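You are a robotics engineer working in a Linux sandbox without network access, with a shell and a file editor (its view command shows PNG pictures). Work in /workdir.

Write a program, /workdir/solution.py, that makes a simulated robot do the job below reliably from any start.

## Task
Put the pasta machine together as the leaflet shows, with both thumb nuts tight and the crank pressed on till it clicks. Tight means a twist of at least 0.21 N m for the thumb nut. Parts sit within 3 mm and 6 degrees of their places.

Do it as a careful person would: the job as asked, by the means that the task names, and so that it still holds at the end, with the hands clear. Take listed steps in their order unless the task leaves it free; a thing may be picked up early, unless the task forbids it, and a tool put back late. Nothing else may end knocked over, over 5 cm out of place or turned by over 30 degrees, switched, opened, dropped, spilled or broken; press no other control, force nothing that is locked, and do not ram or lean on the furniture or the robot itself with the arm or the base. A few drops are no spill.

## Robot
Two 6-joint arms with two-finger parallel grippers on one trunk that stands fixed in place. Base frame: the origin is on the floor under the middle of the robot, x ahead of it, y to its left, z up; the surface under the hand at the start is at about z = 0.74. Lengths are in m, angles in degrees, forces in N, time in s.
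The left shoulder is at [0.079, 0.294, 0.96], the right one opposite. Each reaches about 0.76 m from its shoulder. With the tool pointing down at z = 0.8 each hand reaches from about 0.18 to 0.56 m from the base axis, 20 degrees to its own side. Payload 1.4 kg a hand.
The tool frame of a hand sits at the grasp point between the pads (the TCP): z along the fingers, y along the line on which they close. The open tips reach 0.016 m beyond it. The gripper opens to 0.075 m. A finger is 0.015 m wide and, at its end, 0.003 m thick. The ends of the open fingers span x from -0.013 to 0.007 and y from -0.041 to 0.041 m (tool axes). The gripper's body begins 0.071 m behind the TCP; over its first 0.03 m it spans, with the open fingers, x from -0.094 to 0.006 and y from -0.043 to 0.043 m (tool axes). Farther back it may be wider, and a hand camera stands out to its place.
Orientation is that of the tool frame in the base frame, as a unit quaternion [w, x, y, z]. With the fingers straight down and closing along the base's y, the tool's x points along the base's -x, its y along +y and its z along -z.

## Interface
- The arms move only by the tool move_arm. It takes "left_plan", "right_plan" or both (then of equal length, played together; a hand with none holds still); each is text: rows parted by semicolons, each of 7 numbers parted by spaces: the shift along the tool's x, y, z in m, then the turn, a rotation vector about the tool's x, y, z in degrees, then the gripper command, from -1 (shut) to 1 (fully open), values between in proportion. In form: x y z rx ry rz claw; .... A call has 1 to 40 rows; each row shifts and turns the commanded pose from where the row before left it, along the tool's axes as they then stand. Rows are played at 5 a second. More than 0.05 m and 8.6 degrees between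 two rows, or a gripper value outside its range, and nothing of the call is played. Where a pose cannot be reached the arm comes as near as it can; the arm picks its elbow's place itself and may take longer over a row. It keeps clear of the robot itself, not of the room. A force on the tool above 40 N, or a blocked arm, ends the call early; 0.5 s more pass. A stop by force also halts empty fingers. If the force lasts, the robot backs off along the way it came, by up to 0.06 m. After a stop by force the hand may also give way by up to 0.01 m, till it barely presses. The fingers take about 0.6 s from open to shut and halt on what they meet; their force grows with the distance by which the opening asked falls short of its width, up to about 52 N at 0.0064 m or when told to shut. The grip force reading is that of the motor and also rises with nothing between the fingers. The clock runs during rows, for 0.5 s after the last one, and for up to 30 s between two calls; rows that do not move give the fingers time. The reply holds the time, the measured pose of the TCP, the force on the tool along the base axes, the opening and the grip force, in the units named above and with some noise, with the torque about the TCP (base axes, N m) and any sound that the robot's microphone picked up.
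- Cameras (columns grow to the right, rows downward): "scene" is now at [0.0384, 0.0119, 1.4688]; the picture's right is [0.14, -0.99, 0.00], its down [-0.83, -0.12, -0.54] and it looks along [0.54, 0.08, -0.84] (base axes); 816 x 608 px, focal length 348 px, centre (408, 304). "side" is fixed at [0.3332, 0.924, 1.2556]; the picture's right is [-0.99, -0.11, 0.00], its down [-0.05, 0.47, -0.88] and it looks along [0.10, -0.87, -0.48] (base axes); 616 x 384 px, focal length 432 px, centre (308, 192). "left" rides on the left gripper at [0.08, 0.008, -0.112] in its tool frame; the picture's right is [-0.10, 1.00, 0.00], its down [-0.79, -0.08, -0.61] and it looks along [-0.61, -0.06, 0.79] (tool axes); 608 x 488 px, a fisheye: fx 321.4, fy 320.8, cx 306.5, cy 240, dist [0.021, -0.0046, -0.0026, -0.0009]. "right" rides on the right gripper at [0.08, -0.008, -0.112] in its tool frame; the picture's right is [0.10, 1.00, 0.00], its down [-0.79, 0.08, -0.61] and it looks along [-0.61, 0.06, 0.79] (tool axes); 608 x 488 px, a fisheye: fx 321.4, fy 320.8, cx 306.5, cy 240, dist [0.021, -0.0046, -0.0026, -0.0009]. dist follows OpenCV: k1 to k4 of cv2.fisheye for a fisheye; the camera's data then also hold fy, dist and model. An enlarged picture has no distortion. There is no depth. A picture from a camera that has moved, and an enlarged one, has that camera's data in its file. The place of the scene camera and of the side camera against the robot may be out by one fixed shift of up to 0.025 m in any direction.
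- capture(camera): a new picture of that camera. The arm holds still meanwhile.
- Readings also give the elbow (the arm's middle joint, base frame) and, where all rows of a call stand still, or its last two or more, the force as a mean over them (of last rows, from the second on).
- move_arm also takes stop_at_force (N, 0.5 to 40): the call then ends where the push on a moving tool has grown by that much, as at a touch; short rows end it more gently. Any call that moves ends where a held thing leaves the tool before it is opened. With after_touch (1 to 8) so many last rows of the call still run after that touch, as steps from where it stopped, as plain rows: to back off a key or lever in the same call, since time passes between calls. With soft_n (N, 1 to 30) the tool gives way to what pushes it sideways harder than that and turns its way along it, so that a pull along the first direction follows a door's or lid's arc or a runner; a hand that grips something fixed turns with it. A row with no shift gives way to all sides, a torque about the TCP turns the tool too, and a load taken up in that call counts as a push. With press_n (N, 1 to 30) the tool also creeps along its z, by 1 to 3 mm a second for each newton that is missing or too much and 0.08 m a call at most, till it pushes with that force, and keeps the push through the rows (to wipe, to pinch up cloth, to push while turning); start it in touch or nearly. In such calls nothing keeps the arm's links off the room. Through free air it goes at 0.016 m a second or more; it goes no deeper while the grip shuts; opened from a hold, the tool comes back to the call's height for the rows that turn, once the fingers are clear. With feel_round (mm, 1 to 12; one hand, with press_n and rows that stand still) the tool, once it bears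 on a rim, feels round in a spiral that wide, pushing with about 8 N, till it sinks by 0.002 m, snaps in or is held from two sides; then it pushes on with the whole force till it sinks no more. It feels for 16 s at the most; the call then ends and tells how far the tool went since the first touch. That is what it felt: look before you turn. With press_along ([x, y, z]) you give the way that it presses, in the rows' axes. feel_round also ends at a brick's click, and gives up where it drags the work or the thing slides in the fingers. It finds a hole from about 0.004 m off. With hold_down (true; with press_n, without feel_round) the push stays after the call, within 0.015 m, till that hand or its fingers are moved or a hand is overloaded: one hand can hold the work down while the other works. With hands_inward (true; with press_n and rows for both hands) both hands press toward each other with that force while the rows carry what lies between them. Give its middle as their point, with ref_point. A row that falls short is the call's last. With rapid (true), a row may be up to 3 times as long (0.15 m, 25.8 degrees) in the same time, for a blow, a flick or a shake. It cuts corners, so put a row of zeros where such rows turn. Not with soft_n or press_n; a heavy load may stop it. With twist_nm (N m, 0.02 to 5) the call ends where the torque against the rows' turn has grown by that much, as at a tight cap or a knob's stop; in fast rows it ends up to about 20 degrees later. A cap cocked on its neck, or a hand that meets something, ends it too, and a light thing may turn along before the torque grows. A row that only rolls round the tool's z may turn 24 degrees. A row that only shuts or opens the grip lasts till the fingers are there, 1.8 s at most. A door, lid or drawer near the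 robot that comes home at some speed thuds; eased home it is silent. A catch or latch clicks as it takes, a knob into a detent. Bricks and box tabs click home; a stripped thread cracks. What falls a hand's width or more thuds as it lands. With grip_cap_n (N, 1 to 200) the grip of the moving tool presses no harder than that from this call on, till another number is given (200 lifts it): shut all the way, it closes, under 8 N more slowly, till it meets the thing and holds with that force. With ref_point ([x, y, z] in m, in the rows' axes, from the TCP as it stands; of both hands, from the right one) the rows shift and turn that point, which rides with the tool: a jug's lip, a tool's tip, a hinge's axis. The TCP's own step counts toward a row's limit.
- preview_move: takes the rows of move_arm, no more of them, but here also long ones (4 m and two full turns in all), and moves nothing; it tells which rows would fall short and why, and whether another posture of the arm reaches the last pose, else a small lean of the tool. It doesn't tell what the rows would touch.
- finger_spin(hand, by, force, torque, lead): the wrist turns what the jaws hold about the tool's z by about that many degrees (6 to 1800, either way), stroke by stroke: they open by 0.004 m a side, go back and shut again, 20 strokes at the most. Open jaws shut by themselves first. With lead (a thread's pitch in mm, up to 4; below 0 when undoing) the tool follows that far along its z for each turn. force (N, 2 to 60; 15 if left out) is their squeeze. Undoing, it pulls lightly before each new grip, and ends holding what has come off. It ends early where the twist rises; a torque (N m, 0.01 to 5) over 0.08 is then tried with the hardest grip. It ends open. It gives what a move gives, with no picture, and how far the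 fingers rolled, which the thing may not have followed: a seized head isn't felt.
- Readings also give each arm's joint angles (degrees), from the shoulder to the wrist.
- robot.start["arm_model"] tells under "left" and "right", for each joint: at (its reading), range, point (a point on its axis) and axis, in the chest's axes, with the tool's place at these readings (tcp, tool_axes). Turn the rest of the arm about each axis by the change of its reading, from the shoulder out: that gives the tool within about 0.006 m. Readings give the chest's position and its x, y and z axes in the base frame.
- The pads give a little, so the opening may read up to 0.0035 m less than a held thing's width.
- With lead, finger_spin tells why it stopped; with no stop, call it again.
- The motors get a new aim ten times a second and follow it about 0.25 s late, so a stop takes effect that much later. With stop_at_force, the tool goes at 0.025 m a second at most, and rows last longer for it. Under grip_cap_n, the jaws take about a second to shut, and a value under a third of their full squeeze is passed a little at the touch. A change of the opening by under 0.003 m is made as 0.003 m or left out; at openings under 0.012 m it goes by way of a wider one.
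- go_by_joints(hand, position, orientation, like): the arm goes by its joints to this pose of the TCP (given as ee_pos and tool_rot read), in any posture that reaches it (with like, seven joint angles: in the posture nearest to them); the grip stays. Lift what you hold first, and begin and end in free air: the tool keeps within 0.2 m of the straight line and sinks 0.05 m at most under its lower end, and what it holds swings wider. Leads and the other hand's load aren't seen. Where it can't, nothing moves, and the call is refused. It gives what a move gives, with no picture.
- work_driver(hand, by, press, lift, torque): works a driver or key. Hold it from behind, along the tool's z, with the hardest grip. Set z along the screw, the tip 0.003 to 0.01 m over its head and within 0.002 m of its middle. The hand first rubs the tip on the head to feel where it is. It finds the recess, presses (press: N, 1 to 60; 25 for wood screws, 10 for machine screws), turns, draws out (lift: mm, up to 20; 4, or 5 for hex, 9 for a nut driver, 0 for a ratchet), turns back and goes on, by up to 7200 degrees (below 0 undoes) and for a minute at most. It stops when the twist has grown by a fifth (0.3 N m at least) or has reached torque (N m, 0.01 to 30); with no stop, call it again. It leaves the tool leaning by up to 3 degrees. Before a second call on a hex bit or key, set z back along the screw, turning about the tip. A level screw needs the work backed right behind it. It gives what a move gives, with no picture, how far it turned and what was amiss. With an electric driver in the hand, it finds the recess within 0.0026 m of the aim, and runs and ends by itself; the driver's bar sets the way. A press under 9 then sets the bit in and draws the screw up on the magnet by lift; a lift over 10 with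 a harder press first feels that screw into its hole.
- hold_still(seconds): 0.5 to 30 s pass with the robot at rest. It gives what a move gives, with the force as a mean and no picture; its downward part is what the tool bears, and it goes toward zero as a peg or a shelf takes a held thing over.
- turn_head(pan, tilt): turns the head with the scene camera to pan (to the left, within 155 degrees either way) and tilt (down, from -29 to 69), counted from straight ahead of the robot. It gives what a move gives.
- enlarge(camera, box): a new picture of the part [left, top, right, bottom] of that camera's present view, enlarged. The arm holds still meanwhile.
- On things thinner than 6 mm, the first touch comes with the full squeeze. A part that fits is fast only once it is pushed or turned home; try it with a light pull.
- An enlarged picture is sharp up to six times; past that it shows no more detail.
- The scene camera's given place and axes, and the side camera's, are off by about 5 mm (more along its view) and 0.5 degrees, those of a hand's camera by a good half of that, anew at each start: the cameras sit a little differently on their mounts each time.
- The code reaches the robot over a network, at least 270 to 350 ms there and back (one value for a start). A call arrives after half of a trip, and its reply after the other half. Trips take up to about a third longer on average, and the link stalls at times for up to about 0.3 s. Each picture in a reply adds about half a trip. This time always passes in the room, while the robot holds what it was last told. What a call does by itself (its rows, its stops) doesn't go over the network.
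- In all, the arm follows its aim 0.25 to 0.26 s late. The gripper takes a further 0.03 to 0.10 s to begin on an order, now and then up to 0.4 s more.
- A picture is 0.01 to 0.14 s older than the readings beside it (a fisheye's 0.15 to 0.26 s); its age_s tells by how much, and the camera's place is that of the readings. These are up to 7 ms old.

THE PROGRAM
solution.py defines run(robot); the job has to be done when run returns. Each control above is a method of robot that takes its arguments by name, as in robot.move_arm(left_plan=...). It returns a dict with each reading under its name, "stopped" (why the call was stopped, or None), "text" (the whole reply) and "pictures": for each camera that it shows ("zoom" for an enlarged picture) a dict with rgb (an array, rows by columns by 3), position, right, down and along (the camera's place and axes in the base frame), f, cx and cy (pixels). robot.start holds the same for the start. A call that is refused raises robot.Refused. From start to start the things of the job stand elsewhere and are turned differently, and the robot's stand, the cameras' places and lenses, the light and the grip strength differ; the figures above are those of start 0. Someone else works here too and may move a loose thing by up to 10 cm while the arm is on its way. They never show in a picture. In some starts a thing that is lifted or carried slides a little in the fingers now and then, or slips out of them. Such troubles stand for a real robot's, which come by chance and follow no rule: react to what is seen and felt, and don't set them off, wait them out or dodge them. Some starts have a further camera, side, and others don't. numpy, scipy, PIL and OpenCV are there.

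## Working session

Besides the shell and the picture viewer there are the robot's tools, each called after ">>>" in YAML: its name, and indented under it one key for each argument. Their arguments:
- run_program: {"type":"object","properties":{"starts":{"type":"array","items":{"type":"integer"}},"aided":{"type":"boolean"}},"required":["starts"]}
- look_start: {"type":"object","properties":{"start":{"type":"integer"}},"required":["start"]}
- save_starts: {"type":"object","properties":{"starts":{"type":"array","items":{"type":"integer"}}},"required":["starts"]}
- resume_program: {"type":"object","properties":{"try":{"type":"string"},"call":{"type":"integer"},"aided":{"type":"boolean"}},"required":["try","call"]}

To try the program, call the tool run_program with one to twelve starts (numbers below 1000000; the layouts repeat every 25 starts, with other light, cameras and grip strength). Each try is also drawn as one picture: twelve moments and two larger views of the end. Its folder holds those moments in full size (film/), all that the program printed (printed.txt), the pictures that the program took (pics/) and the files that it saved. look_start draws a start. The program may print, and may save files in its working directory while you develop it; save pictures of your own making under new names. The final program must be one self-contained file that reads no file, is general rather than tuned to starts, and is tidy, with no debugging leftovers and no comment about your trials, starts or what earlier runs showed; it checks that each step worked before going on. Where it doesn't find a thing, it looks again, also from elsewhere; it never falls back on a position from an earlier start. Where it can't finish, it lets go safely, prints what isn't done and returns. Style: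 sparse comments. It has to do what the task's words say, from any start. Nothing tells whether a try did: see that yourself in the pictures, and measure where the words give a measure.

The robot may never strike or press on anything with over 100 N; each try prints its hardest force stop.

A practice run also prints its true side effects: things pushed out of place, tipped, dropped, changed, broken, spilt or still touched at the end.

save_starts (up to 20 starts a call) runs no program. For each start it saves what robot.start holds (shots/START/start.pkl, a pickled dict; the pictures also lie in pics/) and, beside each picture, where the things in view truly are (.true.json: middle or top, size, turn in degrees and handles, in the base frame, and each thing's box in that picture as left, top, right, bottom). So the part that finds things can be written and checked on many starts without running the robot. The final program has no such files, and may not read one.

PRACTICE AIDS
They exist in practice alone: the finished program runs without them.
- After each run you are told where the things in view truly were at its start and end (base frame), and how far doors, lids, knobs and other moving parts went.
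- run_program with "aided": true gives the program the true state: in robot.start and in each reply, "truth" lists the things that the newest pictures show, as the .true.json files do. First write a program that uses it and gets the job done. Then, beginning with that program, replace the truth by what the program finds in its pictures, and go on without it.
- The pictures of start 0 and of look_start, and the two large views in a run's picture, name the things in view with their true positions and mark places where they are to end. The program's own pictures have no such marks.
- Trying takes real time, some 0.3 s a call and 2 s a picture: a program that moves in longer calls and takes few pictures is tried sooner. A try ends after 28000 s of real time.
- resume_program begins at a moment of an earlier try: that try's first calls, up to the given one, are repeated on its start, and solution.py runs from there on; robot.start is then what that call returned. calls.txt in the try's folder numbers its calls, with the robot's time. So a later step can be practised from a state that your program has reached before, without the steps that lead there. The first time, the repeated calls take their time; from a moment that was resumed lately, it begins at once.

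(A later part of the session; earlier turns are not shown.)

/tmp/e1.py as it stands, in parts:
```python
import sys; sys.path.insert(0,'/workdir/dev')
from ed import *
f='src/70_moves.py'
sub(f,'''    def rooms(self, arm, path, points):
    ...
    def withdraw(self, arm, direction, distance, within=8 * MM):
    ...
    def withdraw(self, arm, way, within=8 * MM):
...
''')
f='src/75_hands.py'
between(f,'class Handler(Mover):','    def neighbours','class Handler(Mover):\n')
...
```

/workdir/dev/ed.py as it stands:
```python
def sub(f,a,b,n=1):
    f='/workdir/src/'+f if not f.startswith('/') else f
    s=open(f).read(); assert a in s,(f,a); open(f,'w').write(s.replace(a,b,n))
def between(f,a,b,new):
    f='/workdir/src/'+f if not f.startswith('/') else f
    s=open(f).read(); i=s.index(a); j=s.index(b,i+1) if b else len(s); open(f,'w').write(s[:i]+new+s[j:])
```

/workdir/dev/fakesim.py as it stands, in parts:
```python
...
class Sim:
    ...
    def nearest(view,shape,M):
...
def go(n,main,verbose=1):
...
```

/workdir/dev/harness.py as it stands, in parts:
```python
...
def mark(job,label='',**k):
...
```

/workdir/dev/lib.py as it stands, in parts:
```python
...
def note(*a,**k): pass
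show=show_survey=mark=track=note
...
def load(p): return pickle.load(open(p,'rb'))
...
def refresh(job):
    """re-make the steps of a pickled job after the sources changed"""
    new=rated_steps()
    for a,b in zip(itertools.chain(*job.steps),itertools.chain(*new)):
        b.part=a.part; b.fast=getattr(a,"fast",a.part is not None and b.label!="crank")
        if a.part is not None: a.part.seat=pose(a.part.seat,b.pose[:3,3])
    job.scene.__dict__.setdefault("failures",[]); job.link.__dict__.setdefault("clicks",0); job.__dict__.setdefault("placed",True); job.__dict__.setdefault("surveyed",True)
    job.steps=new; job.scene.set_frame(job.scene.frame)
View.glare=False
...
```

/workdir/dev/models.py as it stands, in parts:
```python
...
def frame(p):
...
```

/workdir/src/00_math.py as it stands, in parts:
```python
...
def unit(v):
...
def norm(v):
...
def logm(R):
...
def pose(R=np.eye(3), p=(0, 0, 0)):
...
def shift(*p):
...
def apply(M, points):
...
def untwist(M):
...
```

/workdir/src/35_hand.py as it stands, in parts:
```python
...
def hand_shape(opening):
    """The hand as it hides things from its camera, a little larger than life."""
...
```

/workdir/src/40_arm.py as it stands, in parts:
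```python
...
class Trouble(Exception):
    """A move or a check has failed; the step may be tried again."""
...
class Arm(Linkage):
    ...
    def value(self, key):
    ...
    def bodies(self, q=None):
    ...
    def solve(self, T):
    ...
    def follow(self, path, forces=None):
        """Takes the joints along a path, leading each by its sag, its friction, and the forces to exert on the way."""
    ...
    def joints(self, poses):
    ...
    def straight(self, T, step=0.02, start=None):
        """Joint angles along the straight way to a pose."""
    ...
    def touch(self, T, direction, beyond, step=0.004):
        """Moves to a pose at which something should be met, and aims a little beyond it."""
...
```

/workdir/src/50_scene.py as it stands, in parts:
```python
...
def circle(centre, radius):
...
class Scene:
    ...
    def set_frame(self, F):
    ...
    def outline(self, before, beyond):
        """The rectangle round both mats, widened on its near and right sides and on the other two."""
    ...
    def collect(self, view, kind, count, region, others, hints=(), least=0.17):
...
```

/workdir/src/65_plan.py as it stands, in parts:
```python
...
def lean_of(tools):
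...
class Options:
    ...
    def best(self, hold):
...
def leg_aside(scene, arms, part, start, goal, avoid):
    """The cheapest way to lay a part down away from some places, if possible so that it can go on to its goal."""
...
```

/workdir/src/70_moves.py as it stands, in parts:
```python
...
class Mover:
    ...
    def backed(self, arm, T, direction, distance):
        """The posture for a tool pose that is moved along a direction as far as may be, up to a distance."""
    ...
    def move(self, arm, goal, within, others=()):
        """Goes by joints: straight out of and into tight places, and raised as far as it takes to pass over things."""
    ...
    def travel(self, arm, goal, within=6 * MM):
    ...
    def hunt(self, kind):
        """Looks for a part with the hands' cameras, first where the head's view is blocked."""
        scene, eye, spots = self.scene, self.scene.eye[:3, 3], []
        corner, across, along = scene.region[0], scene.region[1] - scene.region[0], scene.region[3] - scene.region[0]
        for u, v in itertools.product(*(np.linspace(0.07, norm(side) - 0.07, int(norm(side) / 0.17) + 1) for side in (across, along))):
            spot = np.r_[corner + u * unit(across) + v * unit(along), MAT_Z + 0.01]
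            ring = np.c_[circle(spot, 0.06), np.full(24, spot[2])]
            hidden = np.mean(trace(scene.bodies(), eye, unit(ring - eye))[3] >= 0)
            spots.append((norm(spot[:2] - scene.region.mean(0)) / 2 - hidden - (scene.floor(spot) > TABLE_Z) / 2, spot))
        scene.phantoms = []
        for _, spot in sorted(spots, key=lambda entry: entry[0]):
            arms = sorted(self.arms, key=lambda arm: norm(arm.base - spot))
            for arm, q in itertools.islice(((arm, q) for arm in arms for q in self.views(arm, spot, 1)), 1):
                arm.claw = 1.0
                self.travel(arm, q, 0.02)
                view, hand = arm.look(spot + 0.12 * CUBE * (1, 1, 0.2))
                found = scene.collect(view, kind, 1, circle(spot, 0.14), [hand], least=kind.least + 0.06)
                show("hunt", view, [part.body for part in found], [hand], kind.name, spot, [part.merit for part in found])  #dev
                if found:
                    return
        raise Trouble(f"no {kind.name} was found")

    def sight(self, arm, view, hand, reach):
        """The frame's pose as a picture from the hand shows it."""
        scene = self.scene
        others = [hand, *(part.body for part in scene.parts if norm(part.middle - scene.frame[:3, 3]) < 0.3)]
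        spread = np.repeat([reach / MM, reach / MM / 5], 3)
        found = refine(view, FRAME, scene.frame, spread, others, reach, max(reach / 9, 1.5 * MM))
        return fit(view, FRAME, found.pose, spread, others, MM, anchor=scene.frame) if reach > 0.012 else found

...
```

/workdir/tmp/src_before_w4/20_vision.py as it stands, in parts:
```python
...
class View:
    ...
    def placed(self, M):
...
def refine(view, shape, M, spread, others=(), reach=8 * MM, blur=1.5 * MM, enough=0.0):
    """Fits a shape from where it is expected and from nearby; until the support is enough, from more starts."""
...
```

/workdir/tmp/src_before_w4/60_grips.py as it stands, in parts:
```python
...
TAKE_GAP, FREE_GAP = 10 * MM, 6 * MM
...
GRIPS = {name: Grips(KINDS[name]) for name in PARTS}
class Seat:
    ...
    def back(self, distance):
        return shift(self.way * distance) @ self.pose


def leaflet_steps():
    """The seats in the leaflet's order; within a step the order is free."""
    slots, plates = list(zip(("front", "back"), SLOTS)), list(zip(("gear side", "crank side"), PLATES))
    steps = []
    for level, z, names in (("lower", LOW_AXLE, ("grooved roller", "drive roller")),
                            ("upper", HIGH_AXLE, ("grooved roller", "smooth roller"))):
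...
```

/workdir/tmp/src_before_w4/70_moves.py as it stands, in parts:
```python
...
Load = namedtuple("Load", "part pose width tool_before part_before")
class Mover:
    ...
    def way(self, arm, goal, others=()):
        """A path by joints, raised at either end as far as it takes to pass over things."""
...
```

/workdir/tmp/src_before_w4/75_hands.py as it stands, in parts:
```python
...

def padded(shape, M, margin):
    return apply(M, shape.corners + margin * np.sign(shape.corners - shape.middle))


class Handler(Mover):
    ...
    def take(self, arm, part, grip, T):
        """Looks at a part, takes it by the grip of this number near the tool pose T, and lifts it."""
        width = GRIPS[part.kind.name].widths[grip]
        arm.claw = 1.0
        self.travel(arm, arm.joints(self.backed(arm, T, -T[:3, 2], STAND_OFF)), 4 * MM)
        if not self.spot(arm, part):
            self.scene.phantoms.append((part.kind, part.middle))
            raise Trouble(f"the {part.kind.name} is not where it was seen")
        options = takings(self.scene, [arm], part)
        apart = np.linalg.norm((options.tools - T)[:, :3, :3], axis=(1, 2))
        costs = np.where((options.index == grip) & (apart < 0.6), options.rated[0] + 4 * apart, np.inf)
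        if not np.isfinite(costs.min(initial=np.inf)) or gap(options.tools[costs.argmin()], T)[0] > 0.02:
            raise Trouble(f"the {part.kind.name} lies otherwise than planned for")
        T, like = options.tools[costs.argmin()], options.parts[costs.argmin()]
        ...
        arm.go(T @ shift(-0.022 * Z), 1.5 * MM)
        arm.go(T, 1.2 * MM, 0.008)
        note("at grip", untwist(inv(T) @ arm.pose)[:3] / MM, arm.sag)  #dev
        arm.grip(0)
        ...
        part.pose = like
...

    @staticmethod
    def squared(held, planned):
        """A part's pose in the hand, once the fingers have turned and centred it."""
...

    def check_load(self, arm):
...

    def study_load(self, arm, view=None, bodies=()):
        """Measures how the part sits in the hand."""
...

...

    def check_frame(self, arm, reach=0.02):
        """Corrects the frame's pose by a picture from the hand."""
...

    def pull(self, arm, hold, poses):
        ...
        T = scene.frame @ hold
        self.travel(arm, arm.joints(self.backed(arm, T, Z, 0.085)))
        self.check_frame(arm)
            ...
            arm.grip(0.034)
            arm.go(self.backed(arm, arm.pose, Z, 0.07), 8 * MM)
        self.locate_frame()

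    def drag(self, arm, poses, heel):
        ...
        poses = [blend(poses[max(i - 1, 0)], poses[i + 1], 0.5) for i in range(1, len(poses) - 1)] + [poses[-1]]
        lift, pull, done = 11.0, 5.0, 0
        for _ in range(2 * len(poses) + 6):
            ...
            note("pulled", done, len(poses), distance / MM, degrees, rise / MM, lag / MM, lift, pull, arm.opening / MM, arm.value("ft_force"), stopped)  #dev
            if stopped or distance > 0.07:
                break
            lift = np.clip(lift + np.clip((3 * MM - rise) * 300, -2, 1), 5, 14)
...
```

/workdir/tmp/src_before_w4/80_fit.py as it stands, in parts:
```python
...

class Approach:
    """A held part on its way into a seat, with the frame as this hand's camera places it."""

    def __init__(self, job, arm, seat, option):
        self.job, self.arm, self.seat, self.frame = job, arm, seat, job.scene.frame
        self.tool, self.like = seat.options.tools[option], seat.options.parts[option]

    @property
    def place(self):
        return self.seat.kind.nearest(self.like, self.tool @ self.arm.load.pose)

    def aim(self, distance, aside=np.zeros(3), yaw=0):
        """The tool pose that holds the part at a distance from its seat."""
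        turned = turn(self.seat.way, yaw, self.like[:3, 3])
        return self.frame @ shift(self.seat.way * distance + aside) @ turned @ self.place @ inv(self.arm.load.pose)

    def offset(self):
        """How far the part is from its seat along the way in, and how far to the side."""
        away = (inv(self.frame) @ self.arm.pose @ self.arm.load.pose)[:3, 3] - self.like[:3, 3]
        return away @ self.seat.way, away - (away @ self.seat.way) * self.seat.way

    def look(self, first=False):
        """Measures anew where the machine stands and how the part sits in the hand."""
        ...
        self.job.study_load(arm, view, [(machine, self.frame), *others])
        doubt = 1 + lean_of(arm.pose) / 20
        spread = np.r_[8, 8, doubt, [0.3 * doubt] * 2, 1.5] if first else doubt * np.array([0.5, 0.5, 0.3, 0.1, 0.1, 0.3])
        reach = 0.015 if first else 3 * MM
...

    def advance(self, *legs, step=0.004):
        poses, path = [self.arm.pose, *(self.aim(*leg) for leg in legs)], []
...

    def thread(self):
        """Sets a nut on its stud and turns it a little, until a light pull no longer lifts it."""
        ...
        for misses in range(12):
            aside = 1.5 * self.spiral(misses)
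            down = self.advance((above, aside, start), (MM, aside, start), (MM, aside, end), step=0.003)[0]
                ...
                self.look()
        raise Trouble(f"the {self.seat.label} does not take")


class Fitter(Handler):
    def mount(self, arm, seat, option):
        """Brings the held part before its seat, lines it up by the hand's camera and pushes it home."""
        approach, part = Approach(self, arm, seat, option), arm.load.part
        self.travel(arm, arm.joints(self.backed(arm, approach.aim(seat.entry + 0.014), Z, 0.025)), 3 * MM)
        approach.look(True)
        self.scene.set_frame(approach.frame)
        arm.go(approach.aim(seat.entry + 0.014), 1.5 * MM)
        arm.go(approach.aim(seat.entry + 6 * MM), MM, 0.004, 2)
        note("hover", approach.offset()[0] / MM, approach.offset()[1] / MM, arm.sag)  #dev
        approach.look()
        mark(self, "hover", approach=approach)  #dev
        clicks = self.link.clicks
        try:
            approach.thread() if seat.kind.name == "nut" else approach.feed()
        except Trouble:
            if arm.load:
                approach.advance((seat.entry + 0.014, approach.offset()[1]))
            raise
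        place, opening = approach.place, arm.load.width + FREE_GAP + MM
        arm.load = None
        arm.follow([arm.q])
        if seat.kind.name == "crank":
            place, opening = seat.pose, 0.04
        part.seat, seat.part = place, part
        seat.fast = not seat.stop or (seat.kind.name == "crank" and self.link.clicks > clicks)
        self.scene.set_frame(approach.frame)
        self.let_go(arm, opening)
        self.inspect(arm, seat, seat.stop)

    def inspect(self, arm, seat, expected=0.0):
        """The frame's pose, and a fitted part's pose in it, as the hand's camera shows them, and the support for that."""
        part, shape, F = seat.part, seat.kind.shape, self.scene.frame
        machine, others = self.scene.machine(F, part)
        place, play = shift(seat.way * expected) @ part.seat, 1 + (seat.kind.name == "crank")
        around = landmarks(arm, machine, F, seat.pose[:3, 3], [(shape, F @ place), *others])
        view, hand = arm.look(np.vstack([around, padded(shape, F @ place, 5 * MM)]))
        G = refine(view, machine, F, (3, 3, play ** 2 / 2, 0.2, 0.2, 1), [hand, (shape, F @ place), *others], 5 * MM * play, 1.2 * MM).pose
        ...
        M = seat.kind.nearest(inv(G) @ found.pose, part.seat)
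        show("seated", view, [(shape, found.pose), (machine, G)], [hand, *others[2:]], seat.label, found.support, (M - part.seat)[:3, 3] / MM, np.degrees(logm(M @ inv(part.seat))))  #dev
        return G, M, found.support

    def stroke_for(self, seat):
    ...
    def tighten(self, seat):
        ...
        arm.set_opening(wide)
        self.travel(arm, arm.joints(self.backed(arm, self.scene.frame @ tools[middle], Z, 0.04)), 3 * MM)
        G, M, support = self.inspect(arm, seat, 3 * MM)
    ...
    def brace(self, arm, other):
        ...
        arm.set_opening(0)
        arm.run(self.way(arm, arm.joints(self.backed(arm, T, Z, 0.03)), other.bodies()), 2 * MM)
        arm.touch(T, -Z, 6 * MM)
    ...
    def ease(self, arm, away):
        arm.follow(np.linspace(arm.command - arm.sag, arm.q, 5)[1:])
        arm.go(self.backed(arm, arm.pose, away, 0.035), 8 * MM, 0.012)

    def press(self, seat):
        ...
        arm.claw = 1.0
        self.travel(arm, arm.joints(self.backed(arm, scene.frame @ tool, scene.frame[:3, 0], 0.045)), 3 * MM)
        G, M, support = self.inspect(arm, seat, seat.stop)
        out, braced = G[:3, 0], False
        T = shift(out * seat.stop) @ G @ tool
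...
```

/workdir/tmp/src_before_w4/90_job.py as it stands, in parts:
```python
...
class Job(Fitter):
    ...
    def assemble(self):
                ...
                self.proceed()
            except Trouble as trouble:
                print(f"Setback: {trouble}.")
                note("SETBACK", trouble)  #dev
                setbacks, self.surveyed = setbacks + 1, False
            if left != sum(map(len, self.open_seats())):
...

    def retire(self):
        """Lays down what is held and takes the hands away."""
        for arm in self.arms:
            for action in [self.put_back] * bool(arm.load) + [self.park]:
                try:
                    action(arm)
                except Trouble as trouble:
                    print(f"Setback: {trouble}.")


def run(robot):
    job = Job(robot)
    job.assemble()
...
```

```bash
cd /workdir; sed -i "s#src/70_moves.py#70_moves.py#; s#src/75_hands.py#75_hands.py#; /^print(open/d" /tmp/e1.py; python3 /tmp/e1.py
cat > /tmp/e2.py <<'EOF'
import sys; sys.path.insert(0,'/workdir/dev')
from ed import *
f='75_hands.py'
sub(f,'''def padded(shape, M, margin):
    return apply(M, shape.corners + margin * np.sign(shape.corners - shape.middle))
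''','''Load = namedtuple("Load", "part pose width grip origin")


def padded(shape, M, margin):
    return apply(M, shape.corners + margin * np.sign(shape.corners - shape.middle))


def in_view(view, shape, M, near, others):
    """How much of a shape's outline, as the bodies near it leave it, is not hidden by the others too."""
    return len(outline(view, shape, M, near + others).points) / max(len(outline(view, shape, M, near).points), 1)


def spiral(number, normal=Z):
    """Points of an even spiral in the plane through y across a normal."""
    return np.sqrt(number) * (np.cross(normal, Y) * np.cos(2.4 * number) + Y * np.sin(2.4 * number))
''')
sub(f,"self.travel(arm, arm.joints(self.backed(arm, T, -T[:3, 2], STAND_OFF)), 4 * MM)","self.travel(arm, self.backed(arm, T, -STAND_OFF * T[:3, 2], width + TAKE_GAP), 4 * MM)")
between(f,'        arm.go(T, 1.2 * MM, 0.008)','    @staticmethod','''        self.grasp(arm, part, T, width)
        part.pose, tool = like, arm.pose
        held = self.squared(inv(tool) @ like, inv(GRIPS[part.kind.name].tools[grip]))
        arm.load = Load(part, held, arm.opening, grip, like)
        self.withdraw(arm, LIFT * Z, 4 * MM)
        note("lifted", arm.opening / MM, arm.sag, arm.value("ft_force"))  #dev
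        self.study_load(arm, first=True)
        M, skin = tool @ arm.load.pose, part.kind.shape.skin()
        arm.load = arm.load._replace(origin=shift(Z * (apply(like, skin)[:, 2].min() - apply(M, skin)[:, 2].min())) @ M)

    def grasp(self, arm, part, T, width):
        arm.go(T, 1.2 * MM, 0.008)
        note("at grip", untwist(inv(T) @ arm.pose)[:3] / MM, arm.sag)  #dev
        arm.grip(0)
        note("gripped", arm.opening / MM, width / MM, untwist(inv(T) @ arm.pose)[:3] / MM)  #dev
        if not -5 * MM < arm.opening - width < 2.5 * MM:
            self.let_go(arm, width + TAKE_GAP)
            raise Trouble(f"the {part.kind.name} was not gripped")

''')
between(f,'    def study_load(','    def check_frame','''    def study_load(self, arm, view=None, bodies=(), first=False):
        """Measures how the part sits in the hand; its distance counts for less where it is partly hidden."""
        self.check_load(arm)
        part, held = arm.load[:2]
        shape, hand = part.kind.shape, [(hand_shape(arm.opening), UPRIGHT)]
        view = view or arm.look(padded(shape, arm.pose @ held, 5 * MM))[0]
        view, others = view.placed(inv(arm.pose) @ view.pose), [(other, inv(arm.pose) @ M) for other, M in bodies]
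        found = refine(view, shape, held, (3, 1, 3, 2, 6, 2), hand + others, 6 * MM, MM, enough=0.55)
        M, middle, share = part.kind.nearest(found.pose, held), apply(held, shape.middle), in_view(view, shape, held, hand, others)
        change, ray = apply(M, shape.middle) - middle, unit(middle - view.pose[:3, 3])
        trust = 1 if first else share ** 2 if norm(np.cross(change, ray)) > 1.5 * MM else share ** 4 / 2
        show("held", view, [(shape, found.pose)], hand + others, part.kind.name, found.support, change / MM, np.degrees(logm(M @ inv(held))), share, trust)  #dev
        if found.support > 0.25:
            arm.load = arm.load._replace(pose=shift((min(trust, 1) - 1) * (change @ ray) * ray) @ M)
        self.check_load(arm)

    def let_go(self, arm, opening, back=0.045):
        """Opens the hand and draws it back."""
        if arm.load:
            arm.load.part.pose = arm.pose @ arm.load.pose
        arm.load = None
        arm.grip(opening)
        self.withdraw(arm, -back * arm.pose[:3, 2])

    def lay(self, arm, M):
        """Lays the held part down at the pose M, or a little beside it if it comes to rest too high there."""
        part = arm.load.part
        self.travel(arm, self.backed(arm, M @ inv(arm.load.pose), LIFT * Z, arm.opening))
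        self.study_load(arm)
        for misses in range(8):
            N = shift(1.6 * MM * spiral(misses)) @ M
            T = N @ inv(arm.load.pose)
            arm.go(shift(8 * MM * Z) @ T, 1.5 * MM, 0.012)
            arm.touch(T, -Z, 4 * MM)
            self.check_load(arm)
            note("laid", misses, (arm.pose - T)[:3, 3] / MM)  #dev
            if (arm.pose - T)[2, 3] < (3 if part.kind.round else 5) * MM:
                self.let_go(arm, arm.load.width + TAKE_GAP, STAND_OFF)
                part.pose = N
                return
        self.withdraw(arm, LIFT * Z)
        raise Trouble(f"the {part.kind.name} does not come to rest")

    def put_back(self, arm):
        """Lays the held part down where it was taken from; if that fails, chooses a bare spot for the next try."""
        self.check_load(arm)
        part, _, _, grip, origin = arm.load
        try:
            self.lay(arm, origin)
        except Trouble:
            holds = np.full((len(self.arms), len(GRIPS[part.kind.name].costs)), np.inf)
            holds[self.arms.index(arm), grip] = 0
            leg = leg_aside(self.scene, self.arms, part, holds, holds, [origin[:3, 3]]) if arm.load else None
            if leg and np.isfinite(leg.cost):
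                arm.load = arm.load._replace(origin=leg.depot.parts[leg.depot.best(leg.hold)])
            raise

    def set_down(self, arm):
        """Lowers the held part until it rests on something, and lets go."""
        T = arm.pose
        while T[2, 3] > TABLE_Z and (arm.pose - T)[2, 3] < 5 * MM and arm.solve(shift(-0.01 * Z) @ T)[1] > 1:
            T = shift(-0.01 * Z) @ T
            arm.follow(arm.joints([T]))
        self.let_go(arm, arm.load.width + TAKE_GAP)

''')
sub(f,"self.travel(arm, arm.joints(self.backed(arm, T, Z, 0.085)))","self.travel(arm, self.backed(arm, T, 0.085 * Z, 0.034))")
sub(f,"arm.go(self.backed(arm, arm.pose, Z, 0.07), 8 * MM)","self.withdraw(arm, 0.07 * Z)")
sub(f,"lift, pull, done = 11.0, 5.0, 0","lift, pull, done, still = 11.0, 5.0, 0, 0")
sub(f,'''            if stopped or distance > 0.07:
''','''            still = still + 1 if norm(apply(before, heel) - apply(scene.frame, heel)) < MM else 0
            if stopped or distance > 0.07 or still > 4:
''')

f='80_fit.py'
between(f,'class Approach:','    def aim(','''class Approach:
    """A held part on its way into a seat, with the frame as this hand's camera places it."""

    def __init__(self, job, arm, seat, option):
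        self.job, self.arm, self.seat, self.frame = job, arm, seat, job.scene.frame
        self.tool, self.like, self.load = seat.options.tools[option], seat.options.parts[option], arm.load

    @property
    def place(self):
        return self.seat.kind.nearest(self.like, self.tool @ self.load.pose)

''')
sub(f,"@ turned @ self.place @ inv(self.arm.load.pose)","@ turned @ self.place @ inv(self.load.pose)")
sub(f,"away = (inv(self.frame) @ self.arm.pose @ self.arm.load.pose)","away = (inv(self.frame) @ self.arm.pose @ self.load.pose)")
sub(f,"        doubt = 1 + lean_of(arm.pose) / 20\n","        self.load, doubt = arm.load, 1 + lean_of(arm.pose) / 20\n")
between(f,'    def advance(self, *legs','    def thread(','''    def line_up(self):
        job, arm, entry = self.job, self.arm, self.seat.entry
        job.travel(arm, job.backed(arm, self.aim(entry + 0.014), 0.025 * Z, arm.opening), 3 * MM)
        self.look(True)
        job.scene.set_frame(self.frame)
        arm.go(self.aim(entry + 0.014), 1.5 * MM)
        arm.go(self.aim(entry + 6 * MM), MM, 0.004, 2)
        note("hover", self.offset()[0] / MM, self.offset()[1] / MM, arm.sag)  #dev
        self.look()
        mark(job, "hover", approach=self)  #dev

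    def advance(self, *legs, step=0.004, push=0):
        poses, path = [self.arm.pose, *(self.aim(*leg) for leg in legs)], []
        for start, end in zip(poses, poses[1:]):
            path += list(self.arm.straight(end, step, start))
        force = (-push * self.frame[:3, :3] @ self.seat.way, self.load.pose[:3, 3])
        stopped = self.arm.follow(path, [[force]] * len(path))
        self.job.check_load(self.arm)
        if stopped:
            raise Trouble(f"the {self.arm.name} arm was stopped: {stopped}")
        return self.offset()

    def shove(self, level, aside):
        """Bears on the part a little harder, and rocks it."""
        round_about = [aside + 3 * MM * unit(spiral(i, self.seat.way)) for i in range(1, 5)]
        return self.advance(*((level - 3 * MM, side) for side in (*round_about, aside)), step=0.008, push=3)

    def feed(self, level):
        """Pushes the part in gently; where it is caught, shoves it, or lifts it and tries a little to the side."""
        stroke, misses, lag, home = 8 * MM, 0, np.zeros(3), 1.2 * self.seat.stop + 2.2 * MM
        for _ in range(19):
            aside, yaw = 0.62 * MM * spiral(misses, self.seat.way), 0.3 * np.sqrt(misses) * np.sin(1.7 * misses)
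            goal, lifts = max(level - stroke, -5 * MM), [(level + 5 * MM, aside + lag, yaw)] * (stroke < 0.01)
            level, landed = self.advance(*lifts, (goal, aside + lag, yaw))
            note("peck", misses, goal / MM, "->", level / MM, aside / MM, landed / MM, np.degrees(logm(inv(self.frame) @ self.arm.pose @ self.arm.load.pose @ inv(self.place))))  #dev
            caught = level > goal + 3.5 * MM
            if level < home + 2 * MM or (caught and misses % 2):
                before, (level, beside) = level, self.shove(level, landed)
                note("shove", level / MM, beside / MM)  #dev
                if level < before - 4 * MM:
                    caught, lag = False, beside - aside
            if level < home or (caught and misses % 4 == 3):
                near, before = level < home, self.offset()[0]
                self.look()
                level = self.offset()[0]
                note("home?" if near else "level", level / MM, self.offset()[1] / MM)  #dev
                if level < home + 0.6 * MM:
                    return
            stroke, misses = 7 * MM if caught else 0.018, misses + caught
            lag = lag + 0.4 * caught * np.clip(aside - landed, -1.5 * MM, 1.5 * MM)
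        raise Trouble(f"the {self.seat.label} does not go in")

''')
sub(f,"                near, before = level < home, self.offset()[0]\n","                near = level < home  #dev\n")
sub(f,"aside = 1.5 * self.spiral(misses)","aside = 0.8 * MM * spiral(misses)")
between(f,'''        raise Trouble(f"the {self.seat.label} does not take")''','    def inspect(','''        raise Trouble(f"the {self.seat.label} does not take")

    def insert(self, begun):
        """Feeds the part into its seat, if need be a second time from the beginning."""
        for last in (False, True):
            level = self.offset()[0] if begun and not last else self.line_up() or self.seat.entry + MM
            try:
                return self.thread() if self.seat.kind.name == "nut" else self.feed(level)
            except Trouble:
                if not self.arm.load:
                    return self.job.scene.parts.append(self.load.part)
                self.advance((self.seat.entry + 0.014, self.offset()[1]))
                if last:
                    raise


class Fitter(Handler):
    def mount(self, arm, seat, option):
        """Puts the held part into its seat, lets go and looks; if it is not home, takes it once more."""
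        approach, part, clicks = Approach(self, arm, seat, option), arm.load.part, self.link.clicks
        for again in (False, True):
            approach.insert(again)
            load, arm.load, crank = approach.load, None, seat.kind.name == "crank"
            arm.follow([arm.q])
            part.seat, seat.part = seat.pose if crank else approach.place, part
            seat.fast = not seat.stop or (crank and self.link.clicks > clicks)
            self.scene.set_frame(approach.frame)
            self.let_go(arm, 0.04 if crank else load.width + FREE_GAP + MM)
            G, M = self.confirm(arm, seat)
            if again or seat.stop or seat.holds(M, part.seat):
                return
            note("AGAIN", seat.label)  #dev
            self.grasp(arm, part, G @ M @ inv(load.pose), load.width + 2 * MM)
            part.seat, seat.part, seat.fast = None, None, False
            arm.load, approach.frame = load, G

    def confirm(self, arm, seat):
        """Inspects a fitted part, if need be from farther off; a seat that is plainly empty counts as empty again."""
        expected = seat.stop * (not seat.fast)
        for back in (0, 0.04):
            if back:
                self.withdraw(arm, -back * arm.pose[:3, 2])
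            G, M, support = self.inspect(arm, seat, expected)
            if support > 0.33:
                return G, M
        if support < 0.22:
            self.scene.parts.remove(seat.part)
            seat.part, seat.fast = None, False
            raise Trouble(f"the {seat.label} is not in its seat")
        return G, seat.part.seat

''')
sub(f,'''        """The frame's pose, and a fitted part's pose in it, as the hand's camera shows them, and the support for that."""''','''        """The frame's pose and a fitted part's pose in it by the hand's camera, and their support (NaN if hidden)."""''')
sub(f,'''        show("seated", view, [(shape, found.pose), (machine, G)], [hand, *others[2:]], seat.label, found.support, (M - part.seat)[:3, 3] / MM, np.degrees(logm(M @ inv(part.seat))))  #dev
        return G, M, found.support
''','''        show("seated", view, [(shape, found.pose), (machine, G)], [hand, *others[2:]], seat.label, found.support, (M - part.seat)[:3, 3] / MM, np.degrees(logm(M @ inv(part.seat))), in_view(view, shape, G @ place, [], others))  #dev
        return G, M, found.support if in_view(view, shape, G @ place, [], others) > 0.2 else np.nan
''')
sub(f,"self.travel(arm, arm.joints(self.backed(arm, self.scene.frame @ tools[middle], Z, 0.04)), 3 * MM)","self.travel(arm, self.backed(arm, self.scene.frame @ tools[middle], 0.04 * Z, wide), 3 * MM)")
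sub(f,"arm.run(self.way(arm, arm.joints(self.backed(arm, T, Z, 0.03)), other.bodies()), 2 * MM)","self.move(arm, self.backed(arm, T, 0.03 * Z, 0), 2 * MM, other.bodies())")
sub(f,"arm.go(self.backed(arm, arm.pose, away, 0.035), 8 * MM, 0.012)","self.withdraw(arm, 0.035 * away)")
sub(f,'''        self.travel(arm, arm.joints(self.backed(arm, scene.frame @ tool, scene.frame[:3, 0], 0.045)), 3 * MM)
        G, M, support = self.inspect(arm, seat, seat.stop)
''','''        self.travel(arm, self.backed(arm, scene.frame @ shift(seat.stop * X) @ tool, 0.04 * scene.frame[:3, 0], 0), 3 * MM)
        G = self.confirm(arm, seat)[0]
''')
f='60_grips.py'
sub(f,'''        return shift(self.way * distance) @ self.pose
''','''        return shift(self.way * distance) @ self.pose

    def holds(self, M, place):
        """Whether a part that is seen at M has gone home to its place."""
        away = apply(M, self.kind.shape.corners) - apply(place, self.kind.shape.corners)
        proud = away @ self.way
        return proud.mean() + proud.max() < 5 * MM and norm(np.cross(away.mean(0), self.way)) < 4.5 * MM
''')
f='70_moves.py'
sub(f,'''        scene.phantoms = []
''','''        scene.phantoms, doubtful = [], []
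''')
between(f,'''                found = scene.collect(view, kind, 1, circle(spot, 0.14)''','    def sight(','''                found = scene.collect(view, kind, 1, circle(spot, 0.14), [hand], least=kind.least)
                show("hunt", view, [part.body for part in found], [hand], kind.name, spot, [part.merit for part in found])  #dev
                if found and found[0].merit > kind.least + 0.08:
                    return
                doubtful += [scene.parts.pop() for _ in found]
        if not doubtful:
            raise Trouble(f"no {kind.name} was found")
        scene.parts.append(max(doubtful, key=lambda part: part.merit))

''')
f='90_job.py'
sub(f,'''            except Trouble as trouble:
                print(f"Setback: {trouble}.")
                note("SETBACK", trouble)  #dev
''','''            except Exception as trouble:
                print(f"Setback: {trouble}.")
                note("SETBACK", trouble if isinstance(trouble, Trouble) else __import__("traceback").format_exc())  #dev
''')
between(f,'    def retire(','def run(','''    def retire(self):
        """Lays down what is held and takes the hands away."""
        for arm in self.arms:
            for action in (self.put_back, self.put_back, self.set_down, self.park):
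                try:
                    if arm.load or action == self.park:
                        action(arm)
                except Exception as trouble:
                    print(f"Setback: {trouble}.")


''')
EOF
python3 /tmp/e2.py; sed -n 1,76p dev/lib.py | head -60; cat dev/fakesim.py | head -90
```

```text
import sys,glob,pickle,json,time
def note(*a,**k): pass
show=show_survey=mark=track=note
for _f in sorted(glob.glob('/workdir/src/*.py')): exec(compile(open(_f).read(),_f,'exec'))
np.set_printoptions(precision=4, suppress=True, linewidth=170)
from mont import mont
def load(p): return pickle.load(open(p,'rb'))
def truth(s):
    seen={}
    for c in ['scene','left','right','side']:
        try: t=json.load(open(f'/workdir/shots/{s%25}/pics/000_{c}.true.json'))
        except: continue
        for th in t['things']: seen[(th['name'],tuple(th['centre']))]=th
    return list(seen.values())
def true_frame(s):
    t=[t for t in truth(s) if 'frame' in t['name']][0]; return pose(turn(Z,t['yaw']),[*t['centre'][:2],0.74])
def draw(view,items,k=1,others=(),gamma=1,box=None):
    x0,y0,x1,y1=[int(x) for x in box] if box is not None else (0,0,*view.image.shape[1::-1]); x0=max(x0,0); y0=max(y0,0)
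    im=view.image[y0:y1,x0:x1]; im=cv2.resize((255*(im/255).clip(0,1)**gamma).astype('u1'),None,fx=k,fy=k,interpolation=cv2.INTER_CUBIC)
    for i,(sh,M) in enumerate(items):
        o=outline(view,sh,M,[x for j,x in enumerate(items) if j!=i]+list(others),step=4/k)
        for p,w in zip(o.pixels,o.weights): cv2.circle(im,tuple(np.round(((p-[x0,y0]+.5)*k-.5)*16).astype(int)),12,(0,255,0) if w>.5 else (0,220,255),-1,cv2.LINE_AA,4)
    return im
def closeup(view,sh,M,w=400,others=(),gamma=.7,pad=.15):
    c=view.pixels(apply(M,sh.corners)); lo,hi=c.min(0),c.max(0); h=max(hi[0]-lo[0],(hi[1]-lo[1])/.8)*(.5+pad); m=(lo+hi)/2
    H,W=view.image.shape[:2]; m=np.clip(m,0,[W,H]); h=min(h,2000)
    return draw(view,[(sh,M)],w/2/h,others,gamma,[m[0]-h,m[1]-.8*h,m[0]+h,m[1]+.8*h])
def mosaic(s):
    """stitched 4x picture of a parked survey"""
    f=glob.glob(f'/workdir/runs/013_start{s}/log.pkl') or glob.glob(f'/workdir/runs/007_start{s}/log.pkl'); L=[l['pic'] for l in load(f[0]) if l['cam']=='scene']; p=L[0]; k=4
    im=cv2.resize(p['rgb'],None,fx=k,fy=k,interpolation=cv2.INTER_CUBIC); out={**p,'f':p['f']*k,'cx':p['cx']*k,'cy':p['cy']*k}
    base=im.copy()
    for t in sorted(L[1:],key=lambda t:t['f']):
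        a=out['f']/t['f']; A=np.array([[a,0,out['cx']-.5-a*(t['cx']-.5)],[0,a,out['cy']-.5-a*(t['cy']-.5)]])
        old=cv2.warpAffine(base,A,t['rgb'].shape[1::-1],flags=cv2.WARP_INVERSE_MAP|cv2.INTER_LINEAR,borderMode=cv2.BORDER_REPLICATE)[::4,::4]+1.; gain=np.median((old/(t['rgb'][::4,::4]+1.)).reshape(-1,3),0)
        cv2.warpAffine((t['rgb']*gain).clip(0,255).astype('u1'),A,im.shape[1::-1],im,cv2.INTER_LINEAR,cv2.BORDER_TRANSPARENT)
    out['rgb']=im; return p,out
import copyreg
def _kind(n): return KINDS[n]
def _shape(n): return SHAPES[n]
copyreg.pickle(Kind,lambda k:(_kind,(k.name,)))
def _red_shape(s):
    for n,x in SHAPES.items():
        if x is s: return _shape,(n,)
    return Shape,(s.solids,s.roughness/MM)
copyreg.pickle(Shape,_red_shape)
def sheet(files,cols=2,w=1000,h=520):
    ims=[cv2.resize(cv2.imread(f),(w,h),interpolation=cv2.INTER_AREA) for f in files]
    while len(ims)%cols: ims.append(ims[0]*0)
    cv2.imwrite('/workdir/tmp/m.png',np.vstack([np.hstack(ims[i:i+cols]) for i in range(0,len(ims),cols)]))
class FakeRobot:
    def __init__(s,n): s.start=load(f'/workdir/shots/{n}/start.pkl')
def fake(n):
    link=Link(FakeRobot(n)); sc=load(f'/workdir/data/scene{n}.pkl'); sc.cradles=[(p.kind,p.pose) for p in sc.parts if p.kind.round and p.kind.name!='nut']
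    return sc,[Arm(link,'left'),Arm(link,'right')]
LAYOUTS=[s for s in range(25) if s not in(4,23)]
def _view(d,shape):
    v=View.__new__(View); v.__dict__.update(d); v.image=np.broadcast_to(np.float32(0),shape); v.cache={}; return v
copyreg.pickle(View,lambda v:(_view,({k:x for k,x in vars(v).items() if k not in('image','cache')},v.image.shape)))
def rundir(k): return k if '/' in str(k) else sorted(glob.glob(f'/workdir/runs/{k}*'))[0]
"""kinematic stand-in for the robot with stubbed vision: catches logic errors offline. usage: fakesim.py layout main"""
import lib, traceback
from lib import *
cv2.setNumThreads(1); Linkage.STIFFNESS=Linkage.STIFFNESS*1e6
class Sim:
    class Refused(Exception): pass
    def __init__(s,n):
        s.start=load(f'/workdir/shots/{n}/start.pkl'); s.truth=load(f'/workdir/data/scene{n}.pkl'); s.r={k:v for k,v in s.start.items() if k!='pictures'}
        s.L={h:Linkage(s.start,h) for h in('left','right')}; s.q={h:s.L[h].from_listed(s.start[h+'_joint angles']) for h in s.L}; s.held={}; s.gap={h:.075 for h in s.L}; s.n=0; s.t=0
        s.frame=Part(KINDS['frame'],s.truth.frame); s.things=[s.frame]+s.truth.parts; s.cmd={h:s.L[h].forward(s.q[h]) for h in s.L}; s.worst=[]
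    def out(s,**k):
        s.n+=1
        for h,L in s.L.items():
            T=L.forward(s.q[h]); a=np.zeros(7); a[L.LISTED]=s.q[h]*L.signs+L.zeros
            s.r.update({h+'_ee_pos':T[:3,3],h+'_tool_rot':np.roll(Rotation.from_matrix(T[:3,:3]).as_quat(),1),h+'_joint angles':a,h+'_finger_gap':s.gap[h]})
        return {**s.r,'stopped':None,'text':'','time':s.t,**k}
    def move_arm(s,**k):
        extra={}
        for h,L in s.L.items():
            rows=[np.array(r.split(),float) for r in k.get(h+'_plan','').split(';') if r.strip()]; assert len(rows)<=40; s.t+=.2*len(rows)+.4
            for r in rows:
                assert norm(r[:3])<=.05*(1+2*k.get('rapid',0)) and norm(r[3:6])<=8.6*(1+2*k.get('rapid',0)), r
                s.cmd[h]=s.cmd[h]@twist(np.r_[r[:3],np.radians(r[3:6])]); q,m=L.inverse(s.cmd[h])
                if m<-.5: extra['out of reach']=1; print('REACH',s.n,q); s.cmd[h]=L.forward(s.q[h]); break
                if 'stop_at_force' in k or 'press_n' in k or s.contact(h,q): continue
                s.q[h]=q; T=s.cmd[h]; want=(r[6]+1)/2*.075
                if h in s.held:
                    p,rel=s.held[h]; old=p.pose; p.pose=T@rel
                    if p is s.frame:
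                        p.pose=levelled(p.pose)
                        for o in s.things[1:]:
                            if FRAME.bound.distance(apply(inv(old),[o.middle]))[0]<0: o.pose=p.pose@inv(old)@o.pose
                    if want>s.gap[h]+.001: del s.held[h]; s.gap[h]=want
                    continue
                for p in s.things if want<s.gap[h] else ():
                    if p is not s.frame and not p.kind.round and p.kind.shape.bound.distance(apply(inv(p.pose),[apply(T,[0,0,.01])]))[0]<.004:
                        ax=[a for a in (*p.pose[:3,:2].T,*-p.pose[:3,:2].T)]; a=max(ax,key=lambda a:a@T[:3,1]); c=apply(T,[0,0,.01]); p.pose=shift(c)@swing(a,T[:3,1])@shift(-c)@p.pose
                    P=apply(inv(T)@p.pose,p.kind.shape.skin(2*MM)); P=P[(np.abs(P[:,0])<.007)&(P[:,2]<.016)&(P[:,2]>-.02)&(np.abs(P[:,1])<s.gap[h]/2)]
                    if len(P) and np.ptp(P[:,1])>want: s.gap[h]=np.ptp(P[:,1])-.001; s.held[h]=(p,shift(0,-(P[:,1].max()+P[:,1].min())/2,0)@inv(T)@p.pose); break
                else: s.gap[h]=want
        return s.out(**extra)
    def contact(s,h,q): return False
    def hold_still(s,seconds): s.t+=seconds; return s.out()
    def finger_spin(s,hand,**k): s.held.pop(hand,0); s.gap[hand]+=.008; return s.out(stopped='twist',text='the twist rose')
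    def capture(s,camera): return s.out(pictures={camera:s.start['pictures'][camera]})
    def enlarge(s,camera,box): return s.out(pictures={'zoom':s.start['pictures'][camera]})
def install(sim,job):
    def nearest(view,shape,M):
        W=np.eye(4)
        for a in job.arms:
            if gap(view.pose,inv(a.pose)@a.camera_at(a.q))[0]<1e-4: W=inv(a.pose)
        c=[(norm(apply(W,p.middle)-apply(M,shape.middle)),i) for i,p in enumerate(sim.things) if p.kind.shape is shape]; d,i=min(c); p=sim.things[i]
        return Fit(p.kind.nearest(W@p.pose,M),.8,9,np.eye(6)*1e8) if d<.02 else Fit(M,.1,0,np.eye(6))
    lib.refine=lib.fit=lambda view,shape,M,*a,**k: nearest(view,shape,M)
    lib.agreement=lambda *a: .9
    def search(view,kind,count,region,floor,known,tilt=8):
        return [(.8,p.pose) for p in sim.things if p.kind is kind and within(region,p.middle) and not overlaps(kind.shape,p.pose,known)]
    lib.search=search; lib.stitch=lambda link,c: link.picture('scene')
    def bench(sc,p):
        for k in('frame','eye','white','bench','region','mats','fixtures'): setattr(sc,k,getattr(sim.truth,k))
        return True
    Scene.find_bench=bench
    def table(sc,view,arms):
        sc.cloth=sim.truth.cloth; g=2*MM; ax=np.arange(-.7,.7,g); c=sc.region.mean(0); P=np.stack(np.meshgrid(c[0]+ax,c[1]+ax,[MAT_Z]),-1)[:,:,0]
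        step=cv2.morphologyEx(np.float32(sc.floor(P)),cv2.MORPH_GRADIENT,np.ones((3,3)))>MM; bare=np.uint8(within(sc.outline((-.005,.04),.04),P)&~step)
        for q in [*sc.cloth,*(apply(M,[x,0,0]) for k,M in sc.cradles for x in(-.075,0,.075) if k.lift)]: cv2.circle(bare,[int(v) for v in (q[:2]-P[0,0,:2])/g],6,0,-1)
        sc.bare=(bare>0,P[0,0,:2],g)
    Scene.map_table=table; Mover.balance=lambda s,a:None
def go(n,main,verbose=1):
    import harness
    sim=Sim(n); job=getattr(lib,'Job',Handler)(sim); install(sim,job); lib.show=lib.show_survey=lib.mark=lambda *a,**k:None
    log=open(f'/workdir/tmp/fake{n}.txt','w'); lib.note=lambda *a:(log.write(f'{sim.n} '+' '.join(map(harness.fmt,a))+'\n'),log.flush()); t=time.time()
    g=dict(vars(lib)); g['job']=job; g['sim']=sim
    try: exec(main,g)
    except Exception: print(n,traceback.format_exc()[-900:])
    job.link.robot=None; pickle.dump(job,open(f'/workdir/tmp/fake{n}.pkl','wb'))
    print(n,'calls',sim.n,'simtime',round(sim.t),'cpu',round(time.time()-t),'fitted',len(job.scene.fitted()),flush=True)
def _go(n): go(n,sys.argv[2] if len(sys.argv)>2 else 'job.assemble()')
if __name__=='__main__':
    from multiprocessing import Pool
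    Pool(2,maxtasksperchild=1).map(_go,eval(sys.argv[1]),1)
```

```bash
cd /workdir; cat > /tmp/e3.py <<'EOF'
import sys; sys.path.insert(0,'/workdir/dev')
from ed import *
f='80_fit.py'
between(f,'''            level = self.offset()[0] if begun''','''                self.advance((self.seat.entry + 0.014, self.offset()[1]))''','''            if last or not begun:
                self.line_up()
            try:
                if self.seat.kind.name == "nut":
                    return self.thread()
                return self.feed(min(self.offset()[0], self.seat.entry + MM))
            except Trouble:
                if not self.arm.load:
                    self.job.scene.parts.append(self.load.part)
                    return
''')
sub(f,'"""Feeds the part into its seat, if need be a second time from the beginning."""','"""Feeds the part in, if need be a second time; a part that slips out here may still be in its seat."""')
f='/workdir/dev/fakesim.py'
sub(f,"if p.kind.shape is shape]","if p.kind.shape is shape or (p is sim.frame and shape.solids[0] is FRAME.solids[0])]")
sub(f,"known,tilt=8):","known,tilt=8,hints=()):")
sub(f,"Mover.balance=lambda s,a:None","""Mover.balance=lambda *a:None
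    Approach.thread=lambda s: s.advance((s.seat.stop,)) and None
    Arm.twist=lambda s: .5*-s.pose[2,2]
    bear=Arm.bear
    def bear2(s,q,force,rows=2): job.link.clicks+=norm(force)>25; return bear(s,q,force,rows)
    Arm.bear=bear2
    adv=Approach.advance
    Approach.advance=lambda s,*legs,**k: adv(s,*[(max(l[0],s.seat.stop*(s.seat.kind.name=='crank')),*l[1:]) for l in legs],**k)
    tight=Fitter.tighten
    def tighten(s,seat):
        p=min(sim.things[1:],key=lambda p:norm(p.middle-seat.part.middle)); p.pose=sim.frame.pose@seat.pose; tight(s,seat)
    Fitter.tighten=tighten""")
f='/workdir/dev/lib.py'
sub(f,"    job.steps=new;","    for a in job.arms:\n        if not hasattr(a,'tints'): a.tints=[a.white/a.white[1]]\n    job.steps=new;")
sub(f,"return Shape,(s.solids,s.roughness/MM)","return Shape,(s.solids,s.roughness/MM,s.berth/MM)")
EOF
python3 /tmp/e3.py; cd dev; time python3 fakesim.py "[0,6]" "job.assemble(); job.retire()"; grep -h -A8 "SETBACK" ../tmp/fake0.txt ../tmp/fake6.txt | head -50
```

```text
Setback: the gear was not gripped.
Setback: the block was not gripped.
Setback: the crank side nut was not gripped.
Setback: the crank side nut was not gripped.
Setback: the crank side nut was not gripped.
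Setback: the crank side nut was not gripped.
Setback: the crank side nut was not gripped.
Setback: the crank side nut was not gripped.
Setback: the crank side nut was not gripped.
Setback: the crank side nut was not gripped.
Setback: the crank side nut was not gripped.
Setback: the crank side nut was not gripped.
Setback: the crank side nut was not gripped.
Setback: the crank side nut was not gripped.
6 calls 763 simtime 1052 cpu 35 fitted 15
Setback: the gear was not gripped.
Setback: the block was not gripped.
Setback: the keeper was not gripped.
Setback: the crank side nut was not gripped.
Setback: the crank side nut was not gripped.
Setback: the crank side nut was not gripped.
Setback: the crank side nut was not gripped.
Setback: the crank side nut was not gripped.
Setback: the crank side nut was not gripped.
Setback: the crank side nut was not gripped.
Setback: the crank side nut was not gripped.
Setback: the crank side nut was not gripped.
Setback: the crank side nut was not gripped.
Setback: the crank side nut was not gripped.
Setback: the crank side nut was not gripped.
0 calls 1083 simtime 1526 cpu 38 fitted 15
511 SETBACK the gear was not gripped
511 way left 5 29.95 1 42.07 42.07 5.00 0
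513 plan upper back gear [0.37 0.50 0.76] 1.05 (0 12) False
513 way left 1 42.07 1 30.59 30.59 6.00 0
521 at grip [1.24 -0.95 0.16] [0.17 -0.24 -0.20 0.20 -0.24 0.18]
522 gripped 30.09 31.00 [1.24 -0.95 0.16]
525 lifted 30.09 [0.18 0.16 0.20 -0.19 -0.24 0.18] [-0.90 0.30 0.40]
526 way left 1 38.53 3 14.52 27.38 3.38 0
532 hover 22.95 [0.00 -2.29 -1.39] [0.18 -0.24 -0.24 0.22 0.20 0.19]
--
752 SETBACK the block was not gripped
752 way right 3 29.42 1 42.07 42.07 5.00 0
754 plan back gear side block [0.56 -0.27 0.76] 6.23 (1 64) False
754 way right 1 42.07 10 4.11 29.50 4.90 0
763 at grip [0.73 -1.12 1.27] [-0.19 -0.22 0.21 0.18 0.21 -0.18]
764 gripped 21.00 22.00 [0.73 -1.12 1.27]
765 lifted 21.00 [-0.19 0.18 0.21 -0.22 0.21 -0.18] [0.20 -0.70 0.70]
766 way right 1 22.32 1 24.11 24.11 3.00 1
774 hover 21.00 [-0.23 -0.37 0.00] [-0.33 -0.19 -0.24 0.22 0.20 -0.19]
--
828 SETBACK the keeper was not gripped
828 way right 1 23.09 1 42.07 42.07 5.00 1
830 aside guard 16.19 (1 49)
830 way right 1 42.07 1 29.50 29.50 5.50 0
836 at grip [-0.00 0.00 -0.00] [-0.20 -0.22 -0.17 0.16 0.21 -0.17]
837 gripped 15.50 17.00 [-0.00 0.00 -0.00]
840 lifted 15.50 [-0.20 0.18 0.23 -0.24 0.21 -0.17] [0.20 -0.70 0.70]
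841 way right 1 26.66 1 26.00 26.00 3.00 1
847 laid 0 [-0.10 0.19 -4.00]
--
930 SETBACK the crank side nut was not gripped
930 way right 1 24.70 1 42.07 42.07 3.20 0
932 stroke right 202.50 7.50
932 way right 1 42.07 1 29.12 29.12 5.04 0
944 SETBACK the crank side nut was not gripped
944 way right 1 24.70 1 42.07 42.07 3.20 0
946 stroke right 202.50 7.50
946 way right 1 42.07 1 29.12 29.12 5.04 0
958 SETBACK the crank side nut was not gripped
958 way right 1 24.70 1 42.07 42.07 3.20 0
960 stroke right 202.50 7.50
960 way right 1 42.07 1 29.12 29.12 5.04 0
972 SETBACK the crank side nut was not gripped
972 way right 2 22.80 1 42.07 42.07 3.09 0
974 stroke right 202.50 7.50
974 way right 1 42.07 1 29.12 29.12 5.12 0
986 SETBACK the crank side nut was not gripped
986 way right 2 22.80 1 42.07 42.07 3.09 0
988 stroke right 202.50 7.50
988 way right 1 42.07 1 29.12 29.12 5.12 0
real	0m46.986s
user	1m21.954s
sys	0m0.559s
```

```bash
cd /workdir/dev; sed -i 's/^cv2.setNumThreads(1); Linkage.STIFFNESS=Linkage.STIFFNESS\*1e6/cv2.setNumThreads(1); Linkage.STIFFNESS=Linkage.STIFFNESS*1e6; Arm.STICK=Arm.PLAY=0/' fakesim.py; grep -B12 -m1 "SETBACK the crank side nut" ../tmp/fake0.txt | cut -c1-160;  grep -B6 -m1 "SETBACK the gear" ../tmp/fake0.txt | cut -c1-160; grep -c AGAIN ../tmp/fake0.txt
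```

```text
888 peck 3 -3.65 -> -0.007259 [-0.65 0.85 0.00] [-0.71 0.67 0.00] [0.00 -0.00 -0.48]
889 shove 1.75 [-2.19 -2.71 0.00]
890 home? 1.80 [-2.21 -2.72 0.00]
894 plan crank side nut [0.42 -0.24 0.76] 1.45 (1 46) False
894 way right 1 30.00 1 30.00 30.00 1.71 2
898 at grip [-1.15 -0.03 0.33] [-0.19 -0.21 -0.20 0.20 -0.19 -0.18]
899 gripped 26.20 27.00 [-1.15 -0.03 0.33]
902 lifted 26.20 [-0.19 0.19 0.20 -0.20 -0.19 -0.18] [0.20 -0.70 0.70]
903 way right 1 26.14 1 29.50 29.50 2.00 0
912 hover 18.97 [1.08 1.87 0.00] [0.20 0.20 -0.23 0.21 -0.20 0.21]
918 stroke right 202.50 7.50
918 way right 1 29.57 1 28.16 28.16 4.16 0
930 SETBACK the crank side nut was not gripped
499 peck 7 -4.57 -> -0.33 [-0.00 -1.46 0.76] [0.00 -0.43 0.44] [0.89 -0.05 0.00]
500 shove 2.42 [0.00 -0.14 0.44]
501 level 2.42 [0.00 -0.14 0.43]
505 AGAIN upper front gear
508 at grip [-2.61 0.82 3.95] [-0.22 -0.24 -0.23 0.21 0.21 -0.21]
509 gripped 10.99 32.20 [-2.61 0.82 3.95]
511 SETBACK the gear was not gripped
10
```

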